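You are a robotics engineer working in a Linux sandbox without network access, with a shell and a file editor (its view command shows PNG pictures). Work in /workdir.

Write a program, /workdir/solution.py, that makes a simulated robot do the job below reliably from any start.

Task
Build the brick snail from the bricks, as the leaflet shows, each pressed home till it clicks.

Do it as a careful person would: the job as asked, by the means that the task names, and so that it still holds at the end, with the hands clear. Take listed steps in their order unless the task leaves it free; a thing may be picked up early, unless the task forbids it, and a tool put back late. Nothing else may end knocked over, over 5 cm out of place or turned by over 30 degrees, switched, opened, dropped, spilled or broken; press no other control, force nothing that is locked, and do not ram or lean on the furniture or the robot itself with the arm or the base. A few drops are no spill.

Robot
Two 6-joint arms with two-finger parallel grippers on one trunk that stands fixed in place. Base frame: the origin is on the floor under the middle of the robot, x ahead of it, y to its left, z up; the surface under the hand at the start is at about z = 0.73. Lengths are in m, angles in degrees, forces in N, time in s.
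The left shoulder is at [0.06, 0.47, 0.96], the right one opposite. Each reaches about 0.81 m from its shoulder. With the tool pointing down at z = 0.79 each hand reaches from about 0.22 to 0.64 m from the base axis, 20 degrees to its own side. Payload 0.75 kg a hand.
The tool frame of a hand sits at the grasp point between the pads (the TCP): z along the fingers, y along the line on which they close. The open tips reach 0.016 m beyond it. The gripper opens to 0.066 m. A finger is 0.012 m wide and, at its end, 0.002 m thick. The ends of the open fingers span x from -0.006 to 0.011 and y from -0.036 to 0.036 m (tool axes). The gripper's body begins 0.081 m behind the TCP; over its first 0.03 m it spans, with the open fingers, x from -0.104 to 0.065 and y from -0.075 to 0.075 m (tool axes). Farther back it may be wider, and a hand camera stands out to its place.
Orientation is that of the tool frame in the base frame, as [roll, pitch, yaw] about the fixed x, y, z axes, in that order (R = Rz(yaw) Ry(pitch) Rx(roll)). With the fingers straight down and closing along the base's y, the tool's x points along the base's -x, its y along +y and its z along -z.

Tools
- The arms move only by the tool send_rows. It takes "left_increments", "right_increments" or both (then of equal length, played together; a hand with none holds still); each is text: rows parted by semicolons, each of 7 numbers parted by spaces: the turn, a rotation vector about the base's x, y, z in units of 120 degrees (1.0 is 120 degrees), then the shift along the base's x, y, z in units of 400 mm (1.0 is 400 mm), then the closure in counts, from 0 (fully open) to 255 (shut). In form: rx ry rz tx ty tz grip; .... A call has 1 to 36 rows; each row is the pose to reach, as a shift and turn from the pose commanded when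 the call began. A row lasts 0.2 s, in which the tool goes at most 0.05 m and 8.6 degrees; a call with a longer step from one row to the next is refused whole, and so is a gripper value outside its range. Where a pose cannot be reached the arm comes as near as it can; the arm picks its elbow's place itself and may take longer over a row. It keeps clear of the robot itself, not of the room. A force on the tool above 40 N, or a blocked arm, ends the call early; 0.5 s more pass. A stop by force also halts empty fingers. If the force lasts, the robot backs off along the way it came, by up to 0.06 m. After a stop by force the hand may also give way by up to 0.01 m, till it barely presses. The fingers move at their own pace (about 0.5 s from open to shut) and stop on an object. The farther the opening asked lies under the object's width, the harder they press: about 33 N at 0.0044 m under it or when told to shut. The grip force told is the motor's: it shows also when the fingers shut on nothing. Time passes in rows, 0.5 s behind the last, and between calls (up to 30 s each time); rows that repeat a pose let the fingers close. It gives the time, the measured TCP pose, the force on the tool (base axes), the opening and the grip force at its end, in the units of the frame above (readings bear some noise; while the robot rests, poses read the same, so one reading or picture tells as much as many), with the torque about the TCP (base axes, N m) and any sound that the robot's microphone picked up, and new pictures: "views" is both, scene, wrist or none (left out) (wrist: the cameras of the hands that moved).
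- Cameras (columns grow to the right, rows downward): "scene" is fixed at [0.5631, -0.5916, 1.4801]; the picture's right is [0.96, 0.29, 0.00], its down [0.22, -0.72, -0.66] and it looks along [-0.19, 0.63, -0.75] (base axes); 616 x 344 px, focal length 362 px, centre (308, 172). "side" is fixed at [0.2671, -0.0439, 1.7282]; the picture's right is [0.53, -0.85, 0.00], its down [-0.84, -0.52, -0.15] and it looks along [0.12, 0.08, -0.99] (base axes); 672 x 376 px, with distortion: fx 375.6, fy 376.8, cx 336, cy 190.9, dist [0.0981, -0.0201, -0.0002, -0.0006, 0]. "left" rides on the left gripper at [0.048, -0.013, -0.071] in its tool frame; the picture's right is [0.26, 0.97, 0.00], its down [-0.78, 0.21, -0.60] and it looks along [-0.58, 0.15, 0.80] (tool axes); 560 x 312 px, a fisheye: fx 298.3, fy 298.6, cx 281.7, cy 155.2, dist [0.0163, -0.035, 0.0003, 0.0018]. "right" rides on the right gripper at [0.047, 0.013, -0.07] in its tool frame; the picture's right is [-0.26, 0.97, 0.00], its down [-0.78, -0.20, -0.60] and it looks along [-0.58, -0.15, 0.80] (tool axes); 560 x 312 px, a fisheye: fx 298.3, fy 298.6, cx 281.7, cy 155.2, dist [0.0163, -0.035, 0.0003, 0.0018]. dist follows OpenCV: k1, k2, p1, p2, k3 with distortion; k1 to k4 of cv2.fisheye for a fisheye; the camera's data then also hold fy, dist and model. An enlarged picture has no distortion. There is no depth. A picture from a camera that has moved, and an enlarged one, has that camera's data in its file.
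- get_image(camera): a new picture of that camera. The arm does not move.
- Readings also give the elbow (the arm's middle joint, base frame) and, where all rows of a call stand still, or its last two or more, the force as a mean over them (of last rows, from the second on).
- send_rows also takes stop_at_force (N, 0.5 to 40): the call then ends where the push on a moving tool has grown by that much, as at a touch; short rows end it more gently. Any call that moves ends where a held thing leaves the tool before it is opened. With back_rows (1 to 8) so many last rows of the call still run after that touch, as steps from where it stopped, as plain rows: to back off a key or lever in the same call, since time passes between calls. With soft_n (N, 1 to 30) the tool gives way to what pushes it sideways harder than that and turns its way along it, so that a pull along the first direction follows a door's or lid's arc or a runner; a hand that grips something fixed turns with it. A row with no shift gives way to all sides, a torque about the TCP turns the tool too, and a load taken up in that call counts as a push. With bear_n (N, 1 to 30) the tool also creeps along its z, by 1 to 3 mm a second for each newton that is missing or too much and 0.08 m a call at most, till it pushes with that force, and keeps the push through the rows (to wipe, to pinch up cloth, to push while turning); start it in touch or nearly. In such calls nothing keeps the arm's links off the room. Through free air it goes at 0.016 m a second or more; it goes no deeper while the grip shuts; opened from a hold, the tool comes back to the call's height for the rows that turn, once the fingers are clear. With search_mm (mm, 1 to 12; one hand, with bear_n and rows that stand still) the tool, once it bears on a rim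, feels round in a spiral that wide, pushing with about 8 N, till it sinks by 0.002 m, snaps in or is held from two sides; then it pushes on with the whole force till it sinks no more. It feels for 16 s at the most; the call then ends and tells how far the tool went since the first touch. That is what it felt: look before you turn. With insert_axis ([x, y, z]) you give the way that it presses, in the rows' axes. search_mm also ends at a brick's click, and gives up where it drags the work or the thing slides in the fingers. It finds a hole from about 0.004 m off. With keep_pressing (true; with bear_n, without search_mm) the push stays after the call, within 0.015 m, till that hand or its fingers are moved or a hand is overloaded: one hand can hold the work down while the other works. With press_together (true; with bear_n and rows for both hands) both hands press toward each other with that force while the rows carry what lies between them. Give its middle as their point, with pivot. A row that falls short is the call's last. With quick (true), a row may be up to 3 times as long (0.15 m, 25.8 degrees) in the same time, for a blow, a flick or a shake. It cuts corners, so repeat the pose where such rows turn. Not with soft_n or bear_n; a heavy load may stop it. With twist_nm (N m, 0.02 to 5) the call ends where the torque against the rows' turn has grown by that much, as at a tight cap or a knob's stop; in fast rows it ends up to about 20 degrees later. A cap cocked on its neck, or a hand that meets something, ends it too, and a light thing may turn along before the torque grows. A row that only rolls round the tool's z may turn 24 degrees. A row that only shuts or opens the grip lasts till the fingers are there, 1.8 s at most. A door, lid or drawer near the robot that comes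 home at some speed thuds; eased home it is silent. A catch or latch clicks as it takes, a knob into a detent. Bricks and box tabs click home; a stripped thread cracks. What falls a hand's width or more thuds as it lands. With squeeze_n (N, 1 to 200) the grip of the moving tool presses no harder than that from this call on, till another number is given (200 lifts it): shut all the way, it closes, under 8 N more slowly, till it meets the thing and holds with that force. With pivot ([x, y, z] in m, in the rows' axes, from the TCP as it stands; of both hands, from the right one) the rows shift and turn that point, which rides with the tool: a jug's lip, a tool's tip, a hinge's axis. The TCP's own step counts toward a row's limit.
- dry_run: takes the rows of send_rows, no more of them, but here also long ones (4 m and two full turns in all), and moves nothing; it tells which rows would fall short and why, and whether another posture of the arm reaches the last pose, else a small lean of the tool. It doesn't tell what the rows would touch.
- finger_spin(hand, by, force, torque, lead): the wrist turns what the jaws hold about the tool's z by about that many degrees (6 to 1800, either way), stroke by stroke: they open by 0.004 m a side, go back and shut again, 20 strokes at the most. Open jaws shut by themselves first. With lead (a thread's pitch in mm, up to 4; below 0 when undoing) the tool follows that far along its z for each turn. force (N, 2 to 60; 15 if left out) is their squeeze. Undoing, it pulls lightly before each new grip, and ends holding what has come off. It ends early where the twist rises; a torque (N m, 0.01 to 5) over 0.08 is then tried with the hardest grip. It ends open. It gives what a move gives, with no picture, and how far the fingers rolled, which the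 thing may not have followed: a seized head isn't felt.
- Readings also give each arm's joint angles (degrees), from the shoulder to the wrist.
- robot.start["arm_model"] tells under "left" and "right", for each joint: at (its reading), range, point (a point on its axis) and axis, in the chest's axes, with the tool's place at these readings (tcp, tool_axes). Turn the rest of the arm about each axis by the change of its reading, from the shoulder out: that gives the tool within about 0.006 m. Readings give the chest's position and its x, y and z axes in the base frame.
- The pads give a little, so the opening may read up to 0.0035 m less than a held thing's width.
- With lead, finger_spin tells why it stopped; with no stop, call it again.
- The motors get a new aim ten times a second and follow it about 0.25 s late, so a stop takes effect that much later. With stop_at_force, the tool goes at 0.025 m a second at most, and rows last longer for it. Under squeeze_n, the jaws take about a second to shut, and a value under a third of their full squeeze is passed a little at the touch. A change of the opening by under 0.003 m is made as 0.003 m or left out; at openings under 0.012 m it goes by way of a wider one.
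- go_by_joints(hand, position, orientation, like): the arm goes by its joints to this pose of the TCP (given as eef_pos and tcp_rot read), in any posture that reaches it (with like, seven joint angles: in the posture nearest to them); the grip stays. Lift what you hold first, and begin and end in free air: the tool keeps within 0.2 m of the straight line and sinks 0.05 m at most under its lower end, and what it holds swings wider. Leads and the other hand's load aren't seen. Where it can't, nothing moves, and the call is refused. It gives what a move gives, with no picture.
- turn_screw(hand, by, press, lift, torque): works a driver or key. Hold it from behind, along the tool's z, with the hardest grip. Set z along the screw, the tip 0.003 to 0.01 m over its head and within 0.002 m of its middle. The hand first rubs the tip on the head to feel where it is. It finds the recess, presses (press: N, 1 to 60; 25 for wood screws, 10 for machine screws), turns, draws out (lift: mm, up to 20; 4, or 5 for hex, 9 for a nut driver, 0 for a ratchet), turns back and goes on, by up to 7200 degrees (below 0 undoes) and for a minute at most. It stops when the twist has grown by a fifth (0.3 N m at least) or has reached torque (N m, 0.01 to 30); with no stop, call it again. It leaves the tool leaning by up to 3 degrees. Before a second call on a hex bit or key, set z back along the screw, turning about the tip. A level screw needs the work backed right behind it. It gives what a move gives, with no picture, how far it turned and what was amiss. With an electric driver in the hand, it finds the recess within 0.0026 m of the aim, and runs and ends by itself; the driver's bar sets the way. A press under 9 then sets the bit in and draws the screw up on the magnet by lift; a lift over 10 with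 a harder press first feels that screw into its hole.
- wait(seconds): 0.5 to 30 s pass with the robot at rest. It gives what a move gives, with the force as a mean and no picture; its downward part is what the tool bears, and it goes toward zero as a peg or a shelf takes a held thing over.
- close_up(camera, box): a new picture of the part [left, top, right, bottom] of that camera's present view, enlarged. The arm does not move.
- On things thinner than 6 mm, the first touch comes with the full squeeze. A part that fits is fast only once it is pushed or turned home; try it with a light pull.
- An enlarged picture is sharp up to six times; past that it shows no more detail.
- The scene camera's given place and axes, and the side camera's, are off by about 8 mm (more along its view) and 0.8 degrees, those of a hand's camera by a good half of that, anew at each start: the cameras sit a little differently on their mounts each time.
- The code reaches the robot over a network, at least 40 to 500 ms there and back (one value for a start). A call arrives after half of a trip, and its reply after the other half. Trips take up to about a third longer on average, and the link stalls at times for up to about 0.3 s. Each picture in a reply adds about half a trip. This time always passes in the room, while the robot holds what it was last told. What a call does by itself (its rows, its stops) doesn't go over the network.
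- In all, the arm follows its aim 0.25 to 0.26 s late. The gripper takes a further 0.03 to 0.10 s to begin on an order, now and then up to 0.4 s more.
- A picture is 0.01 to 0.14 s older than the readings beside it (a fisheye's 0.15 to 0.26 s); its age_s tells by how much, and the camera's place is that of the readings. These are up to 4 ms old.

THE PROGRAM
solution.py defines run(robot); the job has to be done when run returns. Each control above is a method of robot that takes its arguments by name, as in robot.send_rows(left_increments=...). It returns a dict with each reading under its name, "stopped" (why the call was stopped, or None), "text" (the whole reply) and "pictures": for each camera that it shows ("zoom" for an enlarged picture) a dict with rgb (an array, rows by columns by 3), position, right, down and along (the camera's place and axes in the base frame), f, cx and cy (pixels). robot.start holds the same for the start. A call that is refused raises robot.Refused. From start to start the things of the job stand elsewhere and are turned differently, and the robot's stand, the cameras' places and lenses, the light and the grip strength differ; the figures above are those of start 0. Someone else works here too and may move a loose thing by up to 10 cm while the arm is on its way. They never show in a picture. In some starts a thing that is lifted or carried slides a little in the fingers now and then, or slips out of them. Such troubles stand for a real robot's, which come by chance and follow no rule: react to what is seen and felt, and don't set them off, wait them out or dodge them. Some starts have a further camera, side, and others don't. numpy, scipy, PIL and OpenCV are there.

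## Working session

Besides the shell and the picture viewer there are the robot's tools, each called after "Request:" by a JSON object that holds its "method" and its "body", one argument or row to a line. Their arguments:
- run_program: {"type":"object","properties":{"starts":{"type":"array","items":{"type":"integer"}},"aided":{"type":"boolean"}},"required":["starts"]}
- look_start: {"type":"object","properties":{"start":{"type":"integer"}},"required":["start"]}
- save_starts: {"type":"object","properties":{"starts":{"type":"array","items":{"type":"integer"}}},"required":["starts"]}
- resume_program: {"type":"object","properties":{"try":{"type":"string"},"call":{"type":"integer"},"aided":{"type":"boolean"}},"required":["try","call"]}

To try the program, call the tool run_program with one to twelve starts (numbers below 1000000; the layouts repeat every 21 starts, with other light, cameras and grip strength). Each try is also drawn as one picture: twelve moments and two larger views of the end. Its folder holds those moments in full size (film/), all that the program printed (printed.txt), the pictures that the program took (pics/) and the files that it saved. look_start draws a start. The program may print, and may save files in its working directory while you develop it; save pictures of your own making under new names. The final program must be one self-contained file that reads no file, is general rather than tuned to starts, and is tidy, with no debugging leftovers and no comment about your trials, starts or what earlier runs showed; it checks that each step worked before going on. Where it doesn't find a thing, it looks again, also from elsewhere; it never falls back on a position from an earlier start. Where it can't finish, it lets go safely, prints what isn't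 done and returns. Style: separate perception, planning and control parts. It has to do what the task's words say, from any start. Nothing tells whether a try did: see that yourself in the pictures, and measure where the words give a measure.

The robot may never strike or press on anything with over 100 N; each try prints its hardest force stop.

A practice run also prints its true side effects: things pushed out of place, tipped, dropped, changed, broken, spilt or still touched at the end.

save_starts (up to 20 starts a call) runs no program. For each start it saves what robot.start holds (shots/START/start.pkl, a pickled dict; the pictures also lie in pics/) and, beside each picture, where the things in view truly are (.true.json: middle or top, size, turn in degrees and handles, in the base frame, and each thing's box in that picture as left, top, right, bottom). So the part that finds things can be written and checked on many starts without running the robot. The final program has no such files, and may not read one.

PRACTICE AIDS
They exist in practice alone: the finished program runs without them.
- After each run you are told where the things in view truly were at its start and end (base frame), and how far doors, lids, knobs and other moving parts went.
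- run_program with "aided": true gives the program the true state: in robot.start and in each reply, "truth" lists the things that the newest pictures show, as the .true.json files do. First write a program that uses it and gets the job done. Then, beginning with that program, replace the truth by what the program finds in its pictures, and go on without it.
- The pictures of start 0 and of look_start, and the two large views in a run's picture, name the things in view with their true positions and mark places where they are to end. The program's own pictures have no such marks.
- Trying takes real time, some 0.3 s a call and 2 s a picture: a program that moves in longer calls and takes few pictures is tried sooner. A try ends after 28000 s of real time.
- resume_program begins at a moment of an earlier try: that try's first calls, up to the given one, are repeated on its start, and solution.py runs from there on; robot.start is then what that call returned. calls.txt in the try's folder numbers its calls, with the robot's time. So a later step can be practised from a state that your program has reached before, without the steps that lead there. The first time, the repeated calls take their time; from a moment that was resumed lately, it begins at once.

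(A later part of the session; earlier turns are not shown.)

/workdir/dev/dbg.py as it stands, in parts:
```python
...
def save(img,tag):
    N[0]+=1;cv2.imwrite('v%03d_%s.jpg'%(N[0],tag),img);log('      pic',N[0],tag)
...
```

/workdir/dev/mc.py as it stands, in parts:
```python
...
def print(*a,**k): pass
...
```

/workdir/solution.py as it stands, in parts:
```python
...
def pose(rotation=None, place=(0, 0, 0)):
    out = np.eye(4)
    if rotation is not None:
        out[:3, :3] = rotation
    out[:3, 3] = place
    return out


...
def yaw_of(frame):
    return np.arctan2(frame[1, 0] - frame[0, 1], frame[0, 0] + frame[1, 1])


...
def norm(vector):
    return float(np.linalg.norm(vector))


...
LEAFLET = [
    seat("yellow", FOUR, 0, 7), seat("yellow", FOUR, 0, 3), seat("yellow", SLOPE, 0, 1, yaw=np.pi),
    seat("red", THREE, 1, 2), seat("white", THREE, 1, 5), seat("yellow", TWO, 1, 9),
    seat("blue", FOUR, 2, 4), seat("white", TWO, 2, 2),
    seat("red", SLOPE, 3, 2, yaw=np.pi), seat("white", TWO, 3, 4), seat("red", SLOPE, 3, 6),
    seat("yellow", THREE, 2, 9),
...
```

View /workdir/runs/059_start419/film.png

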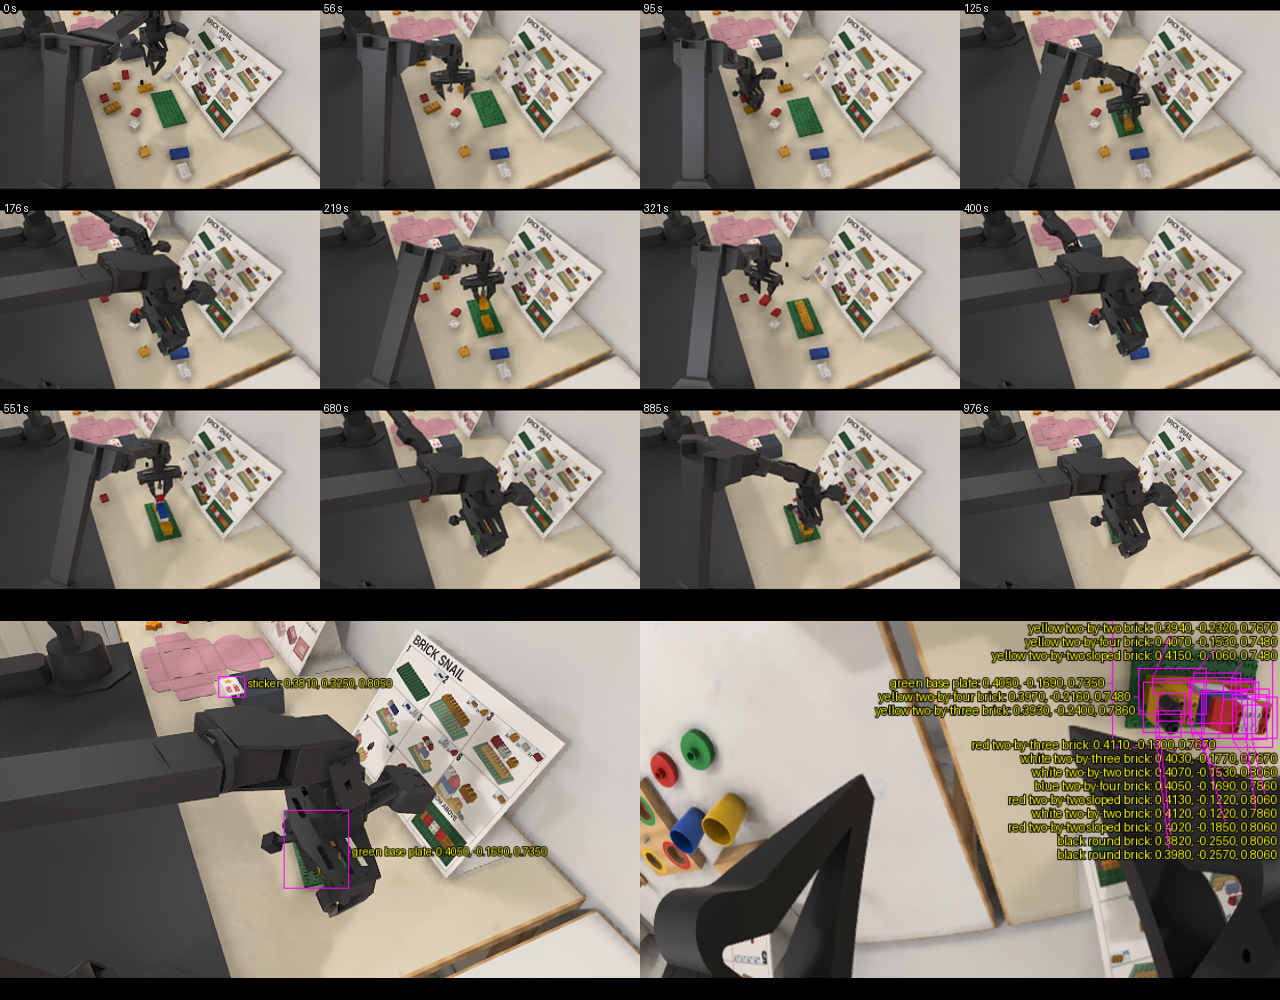

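View /workdir/runs/059_start417/film.png

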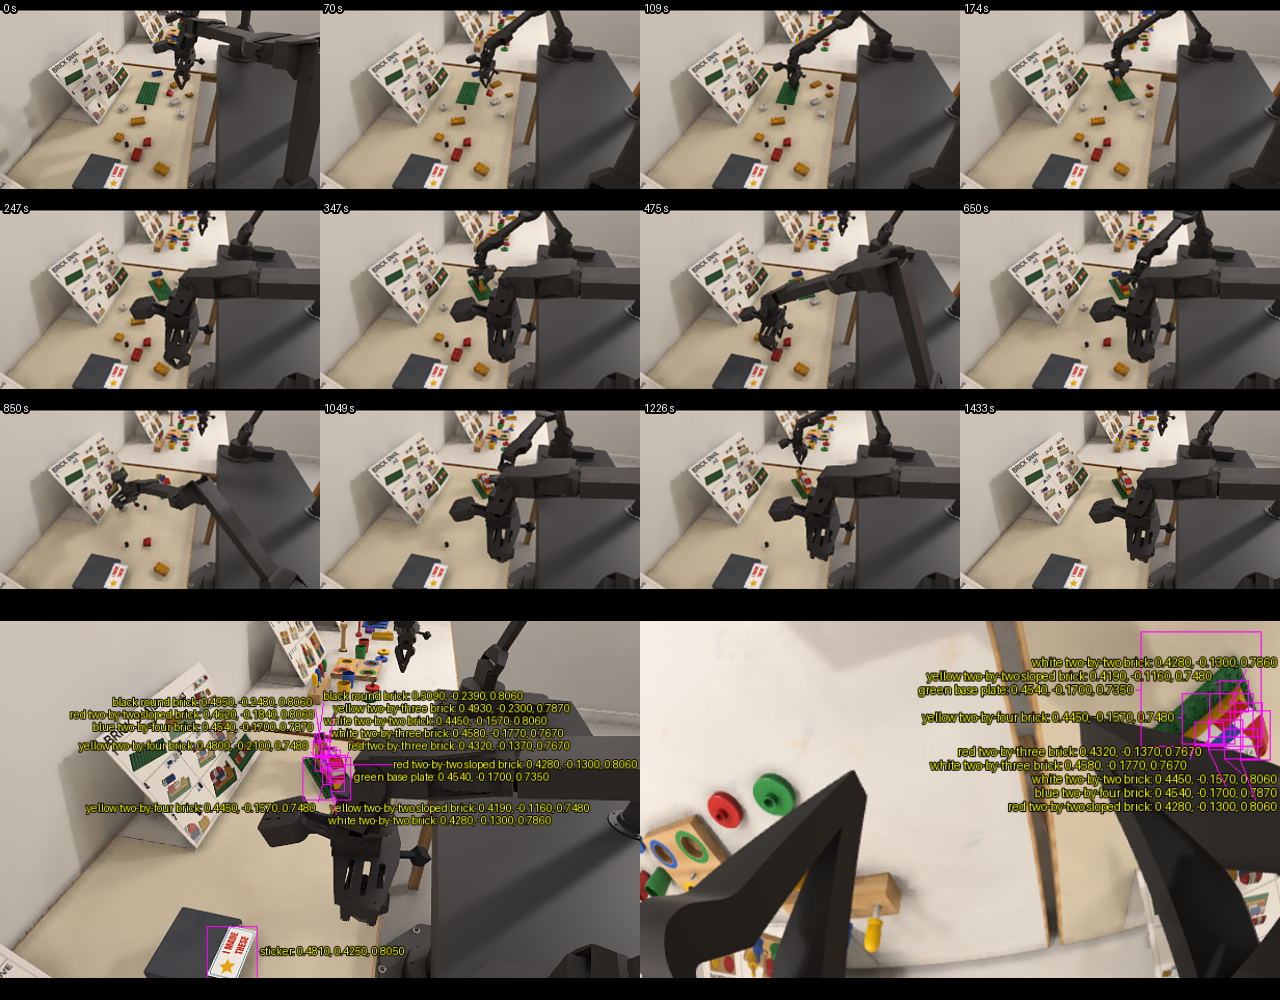

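```bash
cd /workdir; cat > /tmp/chk.py <<'EOF'
import sys, numpy as np
sys.path.insert(0,'/workdir')
import solution as S
from scipy.optimize import linear_sum_assignment as lsa
# order: plate, yslope, y4, y4, r3, w3, y2, w2, b4, rslope, w2, rslope, y3, round, round  (x y z in mm, yaw)
D = {
412:"379 -157 735 -94;383 -93 748 86;376 -205 748 86;380 -141 748 86;382 -117 767 86;379 -165 767 86;375 -221 767 176;380 -141 806 -94;379 -157 787 -94;382 -109 806 86;382 -109 787 -4;378 -173 806 -94;375 -229 786 86;382 -246 806 34;366 -245 806 -72",
413:"397 125 735 -98;388 62 748 -98;404 173 748 82;395 110 748 82;391 86 767 -98;398 133 767 -98;406 189 767 -8;390 78 787 -98;397 126 786 82;399 141 806 82;395 110 806 82;390 78 806 -98;407 197 787 82;418 212 806 -134;402 214 806 -149",
414:"372 59 735 52;333 8 748 -128;363 46 748 52;402 97 748 -128;348 27 767 -128;377 65 767 -128;411 110 767 -38;343 21 787 -38;372 59 787 52;382 72 806 52;362 47 806 52;343 21 806 -128;416 116 787 -128;420 134 806 -80;432 124 806 -166",
415:"461 -217 735 -117;490 -159 748 63;468 -202 748 -117;439 -259 748 63;479 -181 767 -117;457 -224 767 63;432 -274 767 153;483 -174 787 -117;461 -217 787 63;483 -174 806 63;468 -202 806 -27;454 -231 806 -117;428 -281 786 -117;428 -299 806 63;414 -292 806 5",
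416:"447 -145 735 146;500 -181 748 -34;460 -154 748 146;407 -118 748 146;480 -167 767 146;441 -140 767 146;394 -109 767 146;460 -154 806 -34;447 -145 787 146;487 -172 806 -34;487 -172 786 -34;434 -136 806 146;388 -105 787 -34;370 -102 806 15;379 -89 806 -161",
417:"454 -170 735 123;419 -116 748 123;445 -157 748 123;480 -210 748 -57;432 -137 767 -57;458 -177 767 123;489 -224 767 -147;445 -157 806 33;454 -170 787 123;428 -130 806 123;428 -130 786 -57;462 -184 806 -57;493 -230 787 123;495 -248 806 -129;509 -239 806 69",
418:"411 -144 735 178;475 -147 748 -2;427 -145 748 178;363 -142 748 -2;451 -146 767 178;403 -144 767 178;347 -142 767 -92;427 -145 806 178;411 -144 786 -2;459 -146 806 -2;459 -146 786 -2;395 -144 806 178;339 -141 786 178;323 -133 806 -88;323 -149 806 161",
419:"405 -169 735 81;415 -106 748 81;397 -216 748 -99;407 -153 748 81;411 -130 767 81;403 -177 767 -99;394 -232 767 81;407 -153 806 -99;405 -169 786 81;413 -122 806 81;412 -122 786 171;402 -185 806 -99;393 -240 786 -99;382 -255 806 -73;398 -257 806 102",
420:"454 -197 735 -92;457 -133 748 88;455 -181 748 -92;453 -245 748 -92;456 -157 767 88;454 -205 767 -92;452 -261 767 -2;456 -149 786 178;454 -197 786 -92;456 -149 806 88;455 -181 806 -92;454 -213 806 -92;452 -269 787 -92;459 -285 806 -53;443 -285 806 95",
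421:"534 -292 735 91;532 -228 748 91;533 -276 748 -89;535 -340 748 -89;533 -252 767 -89;534 -300 767 -89;535 -356 767 1;532 -244 787 91;534 -292 787 -89;532 -244 806 91;533 -276 806 -179;534 -308 806 -88;535 -364 786 -89;544 -380 806 -19;528 -380 806 107",
422:"445 -209 735 -179;509 -209 748 1;461 -209 748 -179;397 -210 748 -179;485 -209 767 1;437 -210 767 1;381 -210 767 91;461 -209 806 -179;445 -209 787 -179;493 -209 806 1;493 -209 787 1;429 -210 806 -179;373 -210 786 1;357 -219 806 92;356 -203 806 41",
423:"487 203 735 -100;476 140 748 -100;484 188 748 -100;495 251 748 -100;480 164 767 -99;488 211 767 80;497 267 767 80;479 156 787 -9;486 203 787 -100;489 219 806 80;484 188 806 -100;478 156 806 -100;498 274 787 80;493 292 806 16;509 289 806 73"}
K=[("yellow",S.SLOPE),("yellow",S.FOUR),("yellow",S.FOUR),("red",S.THREE),("white",S.THREE),("yellow",S.TWO),("white",S.TWO),("blue",S.FOUR),("red",S.SLOPE),("white",S.TWO),("red",S.SLOPE),("yellow",S.THREE),("black",S.ROUND),("black",S.ROUND)]
for s,t in D.items():
    a=np.array([r.split() for r in t.split(';')],float); res=[]
    for flip in (0,180):
        y=np.radians(a[0,3]+flip); R=np.array([[np.cos(y),np.sin(y)],[-np.sin(y),np.cos(y)]])
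        p=np.c_[(a[1:,:2]-a[0,:2])@R.T,a[1:,2]]
        L=np.array([pl.pose[:3,3]*1000+(0,0,748-6.4) for pl in S.LEAFLET])
        C=np.array([[np.linalg.norm(p[i]-L[j]) if (K[i]==(pl.colour,pl.kind)) else 1e4 for j,pl in enumerate(S.LEAFLET)] for i in range(14)])
        i,j=lsa(C); d=p[i]-L[j]; ya=0
        for u,v in zip(i,j):
            sym=np.degrees(K[u][1].symmetry)
            if sym: ya=max(ya,abs((a[1+u,3]-a[0,3]-flip-np.degrees(S.yaw_of(S.LEAFLET[v].pose))+sym/2)%sym-sym/2))
        res.append((np.linalg.norm(d[:,:2],axis=1).max(),abs(d[:,2]).max(),ya))
    print(s,'worst sideways %.1f mm, height %.1f mm, yaw %.0f deg'%min(res))
EOF
python3 /tmp/chk.py
python3 - <<'EOF'
import glob
from PIL import Image, ImageDraw
m=Image.new('RGB',(1680,1248))
for k,s in enumerate(range(412,424)):
    f=sorted(p for p in glob.glob(f'/workdir/runs/059_start{s}/pics/*.png') if 'left' in p or 'right' in p)
    f.sort(key=lambda p:int(p.split('/')[-1].split('_')[0]))
    im=Image.open(f[-1]).convert('RGB').resize((560,312)); ImageDraw.Draw(im).text((5,5),f'{s} {f[-1].split("/")[-1]}',fill=(255,0,255))
    m.paste(im,(k%3*560,k//3*312))
m.save('/tmp/ends.png')
EOF
grep -n -i "start [0-9]\|trial\|earlier run\|debug\|TODO" solution.py | head; grep -n "^import\|^from" solution.py; head -20 solution.py
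```

```text
412 worst sideways 1.4 mm, height 0.6 mm, yaw 0 deg
413 worst sideways 1.3 mm, height 0.6 mm, yaw 0 deg
414 worst sideways 0.9 mm, height 0.6 mm, yaw 0 deg
415 worst sideways 1.0 mm, height 0.6 mm, yaw 0 deg
416 worst sideways 0.8 mm, height 0.6 mm, yaw 0 deg
417 worst sideways 0.9 mm, height 0.6 mm, yaw 0 deg
418 worst sideways 0.8 mm, height 0.4 mm, yaw 0 deg
419 worst sideways 1.4 mm, height 0.4 mm, yaw 0 deg
420 worst sideways 0.8 mm, height 0.6 mm, yaw 0 deg
421 worst sideways 1.2 mm, height 0.6 mm, yaw 1 deg
422 worst sideways 1.1 mm, height 0.6 mm, yaw 0 deg
423 worst sideways 1.7 mm, height 0.6 mm, yaw 1 deg
1365:        trial = min(width + 2 * margin, FULL_OPENING)
1366:        room = min(hand_room(tool, trial, columns), (trial - width) / 2)
1367:        safety, opening = max((safety, opening), (room, trial))
2:import copy
3:import itertools
4:from collections import Counter, namedtuple
5:from contextlib import suppress
6:from dataclasses import dataclass
7:from functools import cached_property
9:import cv2
10:import numpy as np
11:from scipy.optimize import linear_sum_assignment
12:from scipy.spatial import ConvexHull
13:from scipy.spatial.transform import Rotation
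"""Builds the brick snail of the leaflet with two soft arms, guided by the hand cameras."""
import copy
import itertools
from collections import Counter, namedtuple
from contextlib import suppress
from dataclasses import dataclass
from functools import cached_property

import cv2
import numpy as np
from scipy.optimize import linear_sum_assignment
from scipy.spatial import ConvexHull
from scipy.spatial.transform import Rotation

cv2.setNumThreads(1)

# ======================================================================================
# Geometry. Poses are 4x4 matrices; lengths are in metres, angles in radians.
# ======================================================================================
```

View /tmp/ends.png

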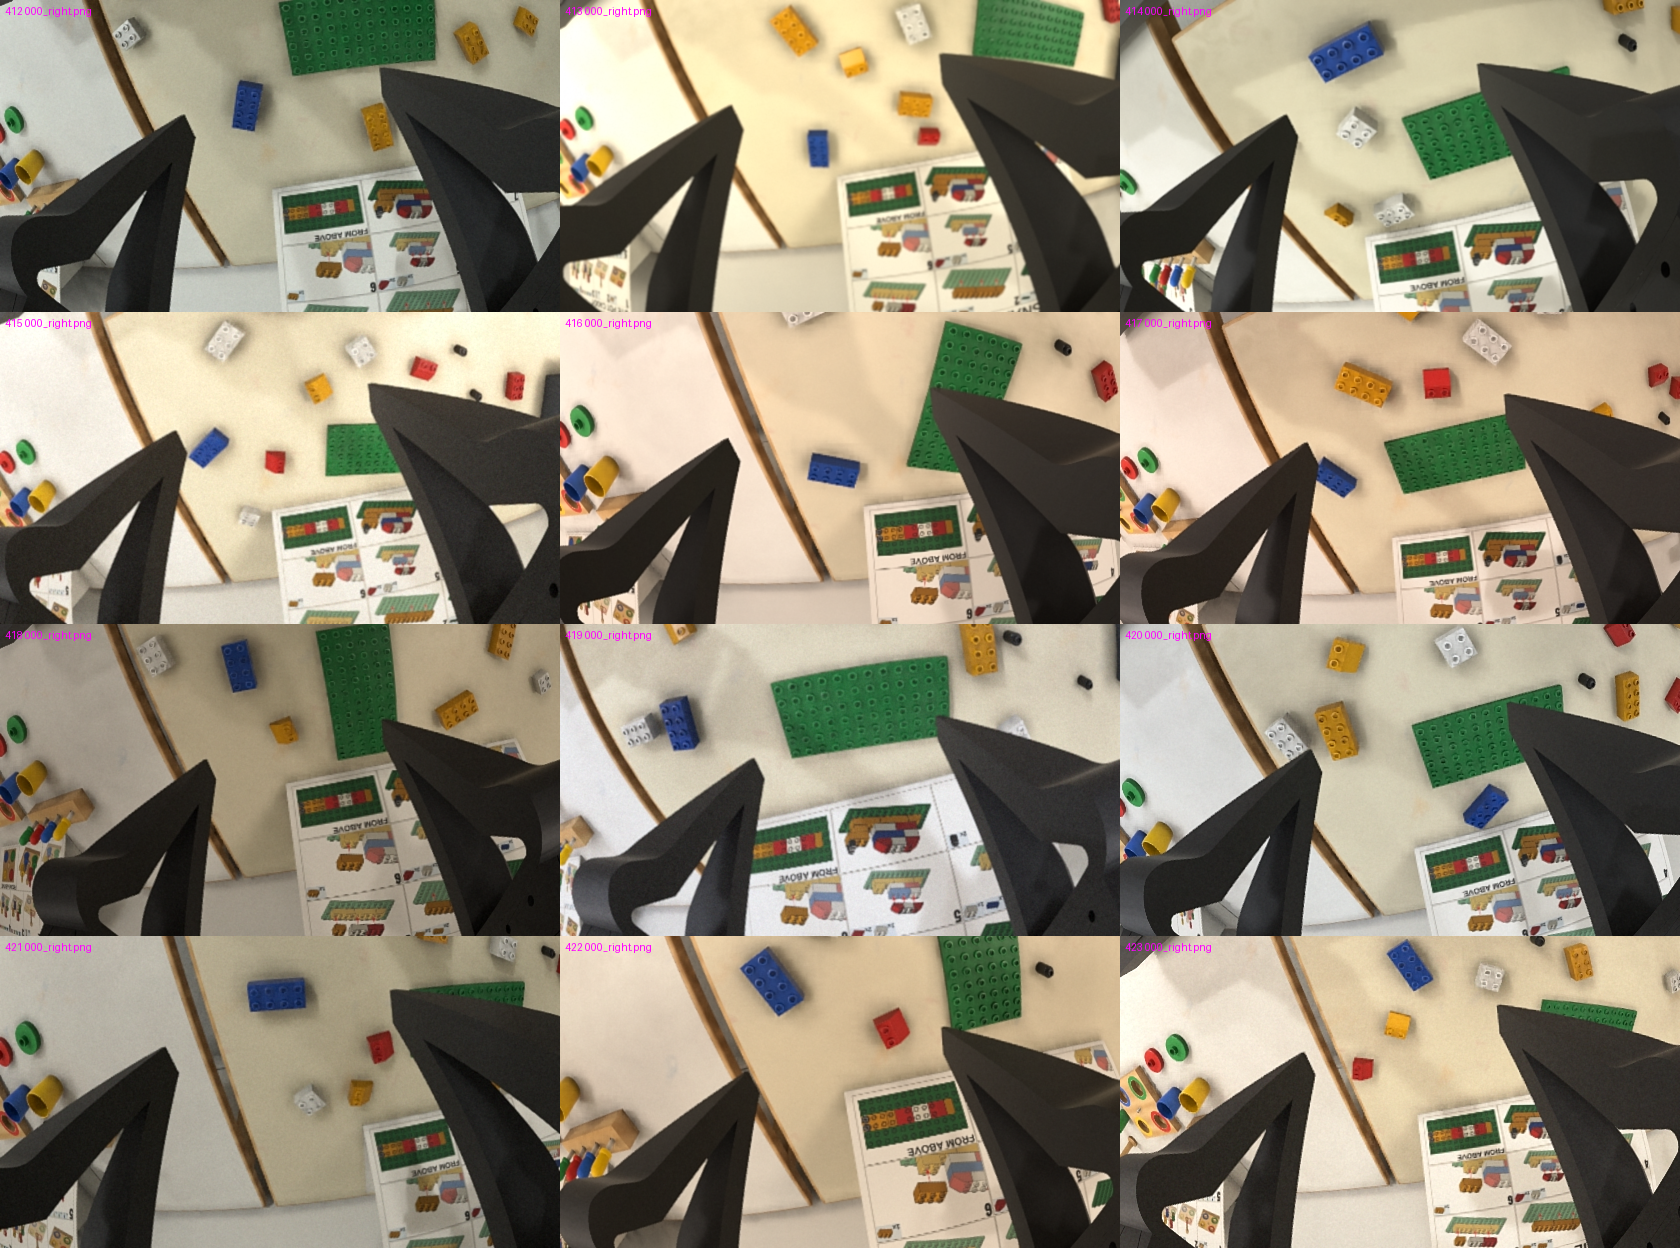

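```bash
cd /workdir; ls runs/059_start419/pics | wc -l; ls runs/059_start419/pics | tail -8; ls runs/059_start419/pics | head -12; tail -8 runs/059_start419/calls.txt; cat dev/pics.py; awk '$2>110 && $2<260' runs/059_start419/calls.txt | awk '{printf "%s:%s:%s ", $1,$2,substr($4,1,5)}'
```

```text
324
619_zoom.json
619_zoom.png
621_zoom.json
621_zoom.png
623_zoom.json
623_zoom.png
634_zoom.json
634_zoom.png
000_left.json
000_left.png
000_right.json
000_right.png
000_scene.json
000_scene.png
000_side.json
000_side.png
009_zoom.json
009_zoom.png
010_zoom.json
010_zoom.png
578 964.9 s send_rows
579 966.2 s send_rows
580 967.8 s send_rows
581 969.2 s send_rows
582 970.8 s send_rows
583 972.2 s send_rows
584 972.3 s close_up
585 975.9 s send_rows
import cv2,glob,json,sys
sys.path.insert(0,'/workdir')
from dev.mont import mont
run=sys.argv[1];want=[int(x) for x in sys.argv[2].split(',')]
calls=[l.split() for l in open(f'/workdir/runs/{run}/calls.txt') if 'close_up' in l]
files=sorted(glob.glob(f'/workdir/runs/{run}/pics/*_zoom.png'),key=lambda f:int(f.split('/')[-1].split('_')[0]))
print(len(calls),len(files));M={int(c[0]):(f,c[1]) for c,f in zip(calls,files)};ims=[]
for n in want:
    f,t=M[n];im=cv2.imread(f);print(n,t,f.split('/')[-1],json.load(open(f[:-4]+'.json'))['position'])
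    cv2.putText(im,'%d %ss'%(n,t),(5,25),0,.9,(0,0,255),2);ims.append(im)
mont(ims,4,'/tmp/m.png',400)
58:110.2:send_ 59:110.3:close 60:112.8:send_ 61:114.7:send_ 62:114.8:close 63:117.5:send_ 64:119.3:send_ 65:120.5:send_ 66:120.6:close 67:122.1:send_ 68:123.5:send_ 69:124.7:send_ 70:126.9:send_ 71:127.0:close 72:128.7:send_ 73:130.3:send_ 74:131.7:send_ 75:131.8:close 76:133.6:send_ 77:135.0:send_ 78:135.1:close 79:137.0:send_ 80:138.6:send_ 81:140.2:send_ 82:141.4:send_ 83:142.7:send_ 84:143.9:send_ 85:146.3:send_ 86:147.9:send_ 87:149.6:send_ 88:149.7:close 89:156.3:send_ 90:160.3:send_ 91:161.6:send_ 92:161.7:close 93:165.3:send_ 94:165.4:close 95:168.5:send_ 96:168.6:close 97:170.9:send_ 98:171.0:close 99:171.4:close 100:172.9:send_ 101:175.7:send_ 102:175.8:close 103:177.6:send_ 104:177.7:close 105:179.2:send_ 106:180.7:send_ 107:182.1:send_ 108:183.7:send_ 109:185.2:send_ 110:186.8:send_ 111:186.9:close 112:191.8:send_ 113:191.9:close 114:194.0:send_ 115:195.4:send_ 116:197.1:send_ 117:201.9:send_ 118:203.3:send_ 119:208.0:send_ 120:208.1:close 121:209.8:send_ 122:210.0:close 123:211.5:send_ 124:213.1:send_ 125:214.5:send_ 126:216.2:send_ 127:216.3:close 128:219.0:send_ 129:219.1:close 130:221.1:send_ 131:221.2:close 132:223.8:send_ 133:225.7:send_ 134:225.8:close 135:228.5:send_ 136:230.3:send_ 137:230.4:close 138:232.2:send_ 139:234.3:send_ 140:235.5:send_ 141:237.7:send_ 142:239.1:send_ 143:240.8:send_ 144:242.2:send_ 145:242.3:close 146:244.2:send_ 147:251.0:send_ 148:251.1:close 149:252.8:send_ 150:253.0:close 151:254.5:send_ 152:256.1:send_ 153:257.7:send_ 154:259.4:send_ 155:259.4:close 
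```

```bash
cd /workdir; python3 - <<'EOF'
import glob
from PIL import Image, ImageDraw
m=Image.new('RGB',(1680,1248))
for k,s in enumerate(range(412,424)):
    f=glob.glob(f'/workdir/runs/059_start{s}/pics/*_zoom.png')
    f.sort(key=lambda p:int(p.split('/')[-1].split('_')[0]))
    im=Image.open(f[-1]).convert('RGB'); im.thumbnail((560,312)); ImageDraw.Draw(im).text((5,5),f'{s} {f[-1].split("/")[-1]}',fill=(255,0,255))
    m.paste(im,(k%3*560,k//3*312))
m.save('/tmp/ends.png')
EOF
```

```text
(no output)
```

View /tmp/ends.png

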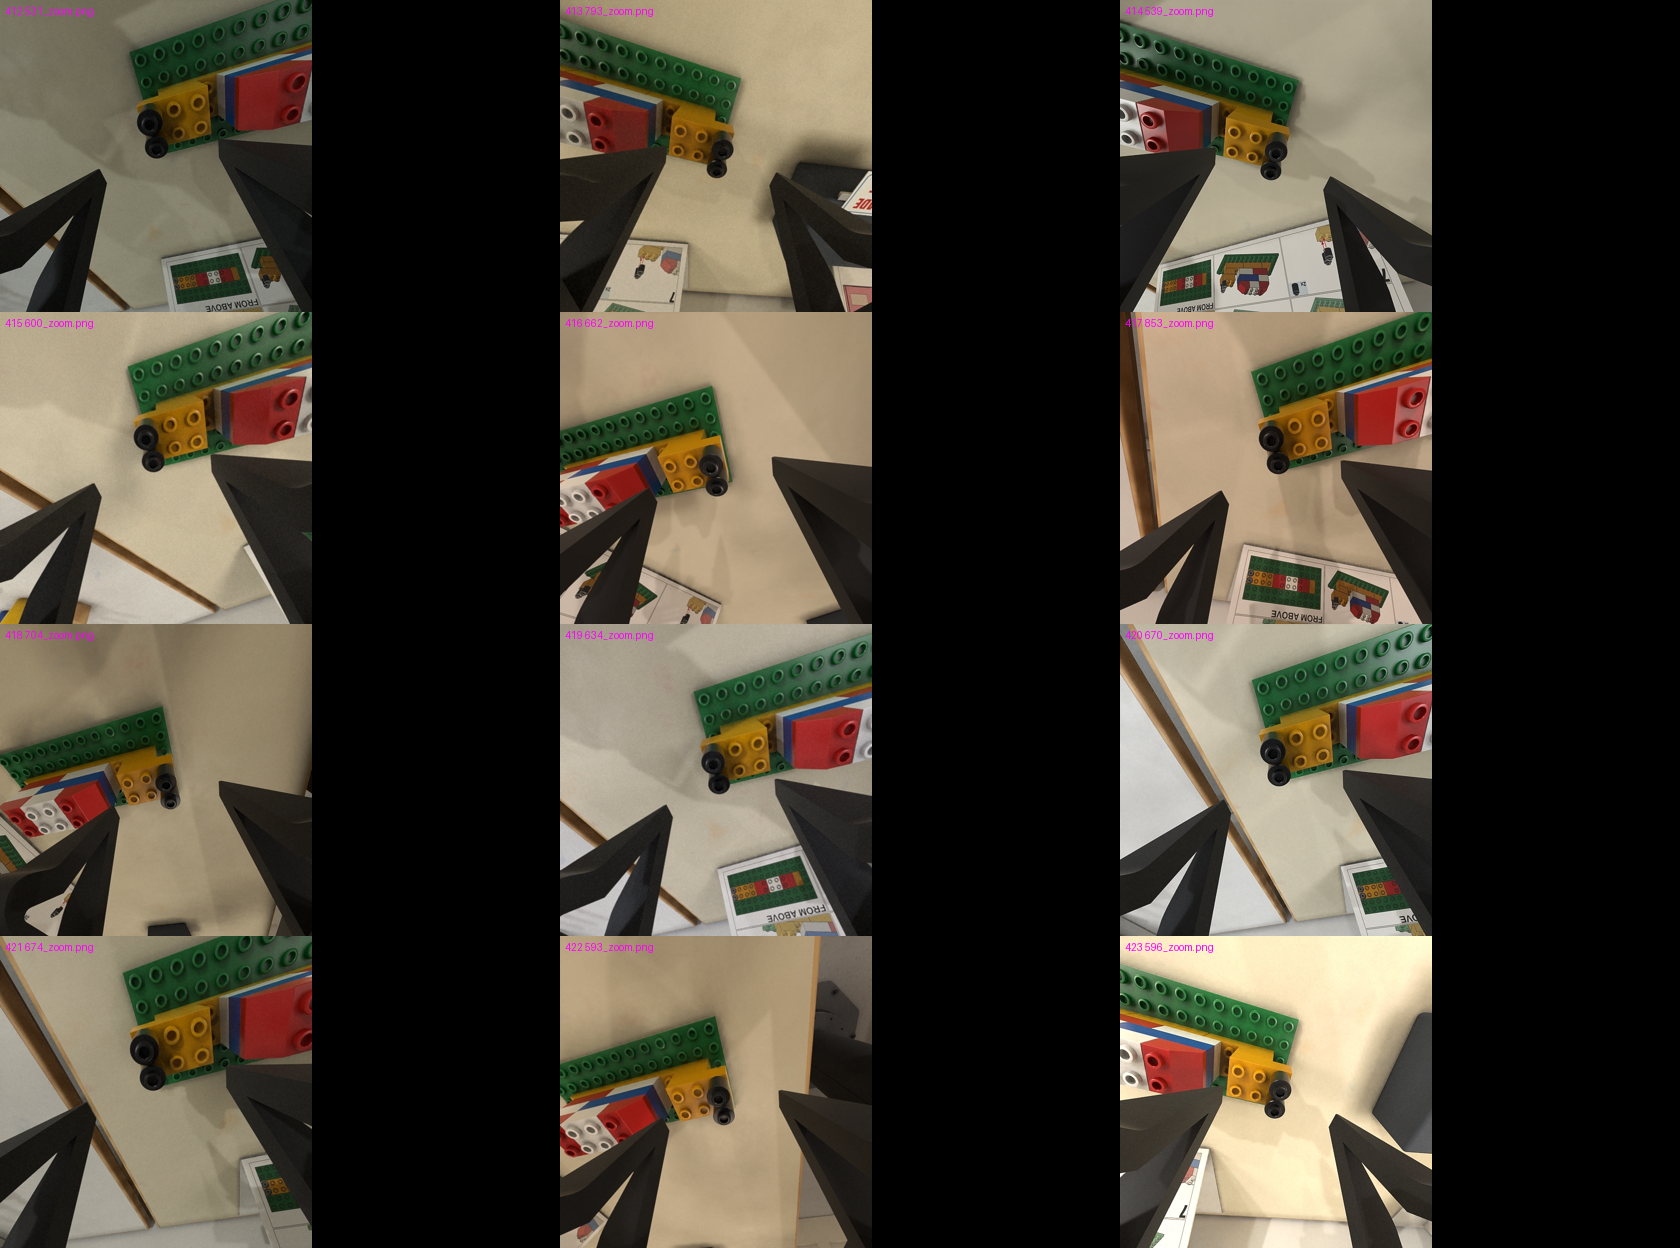

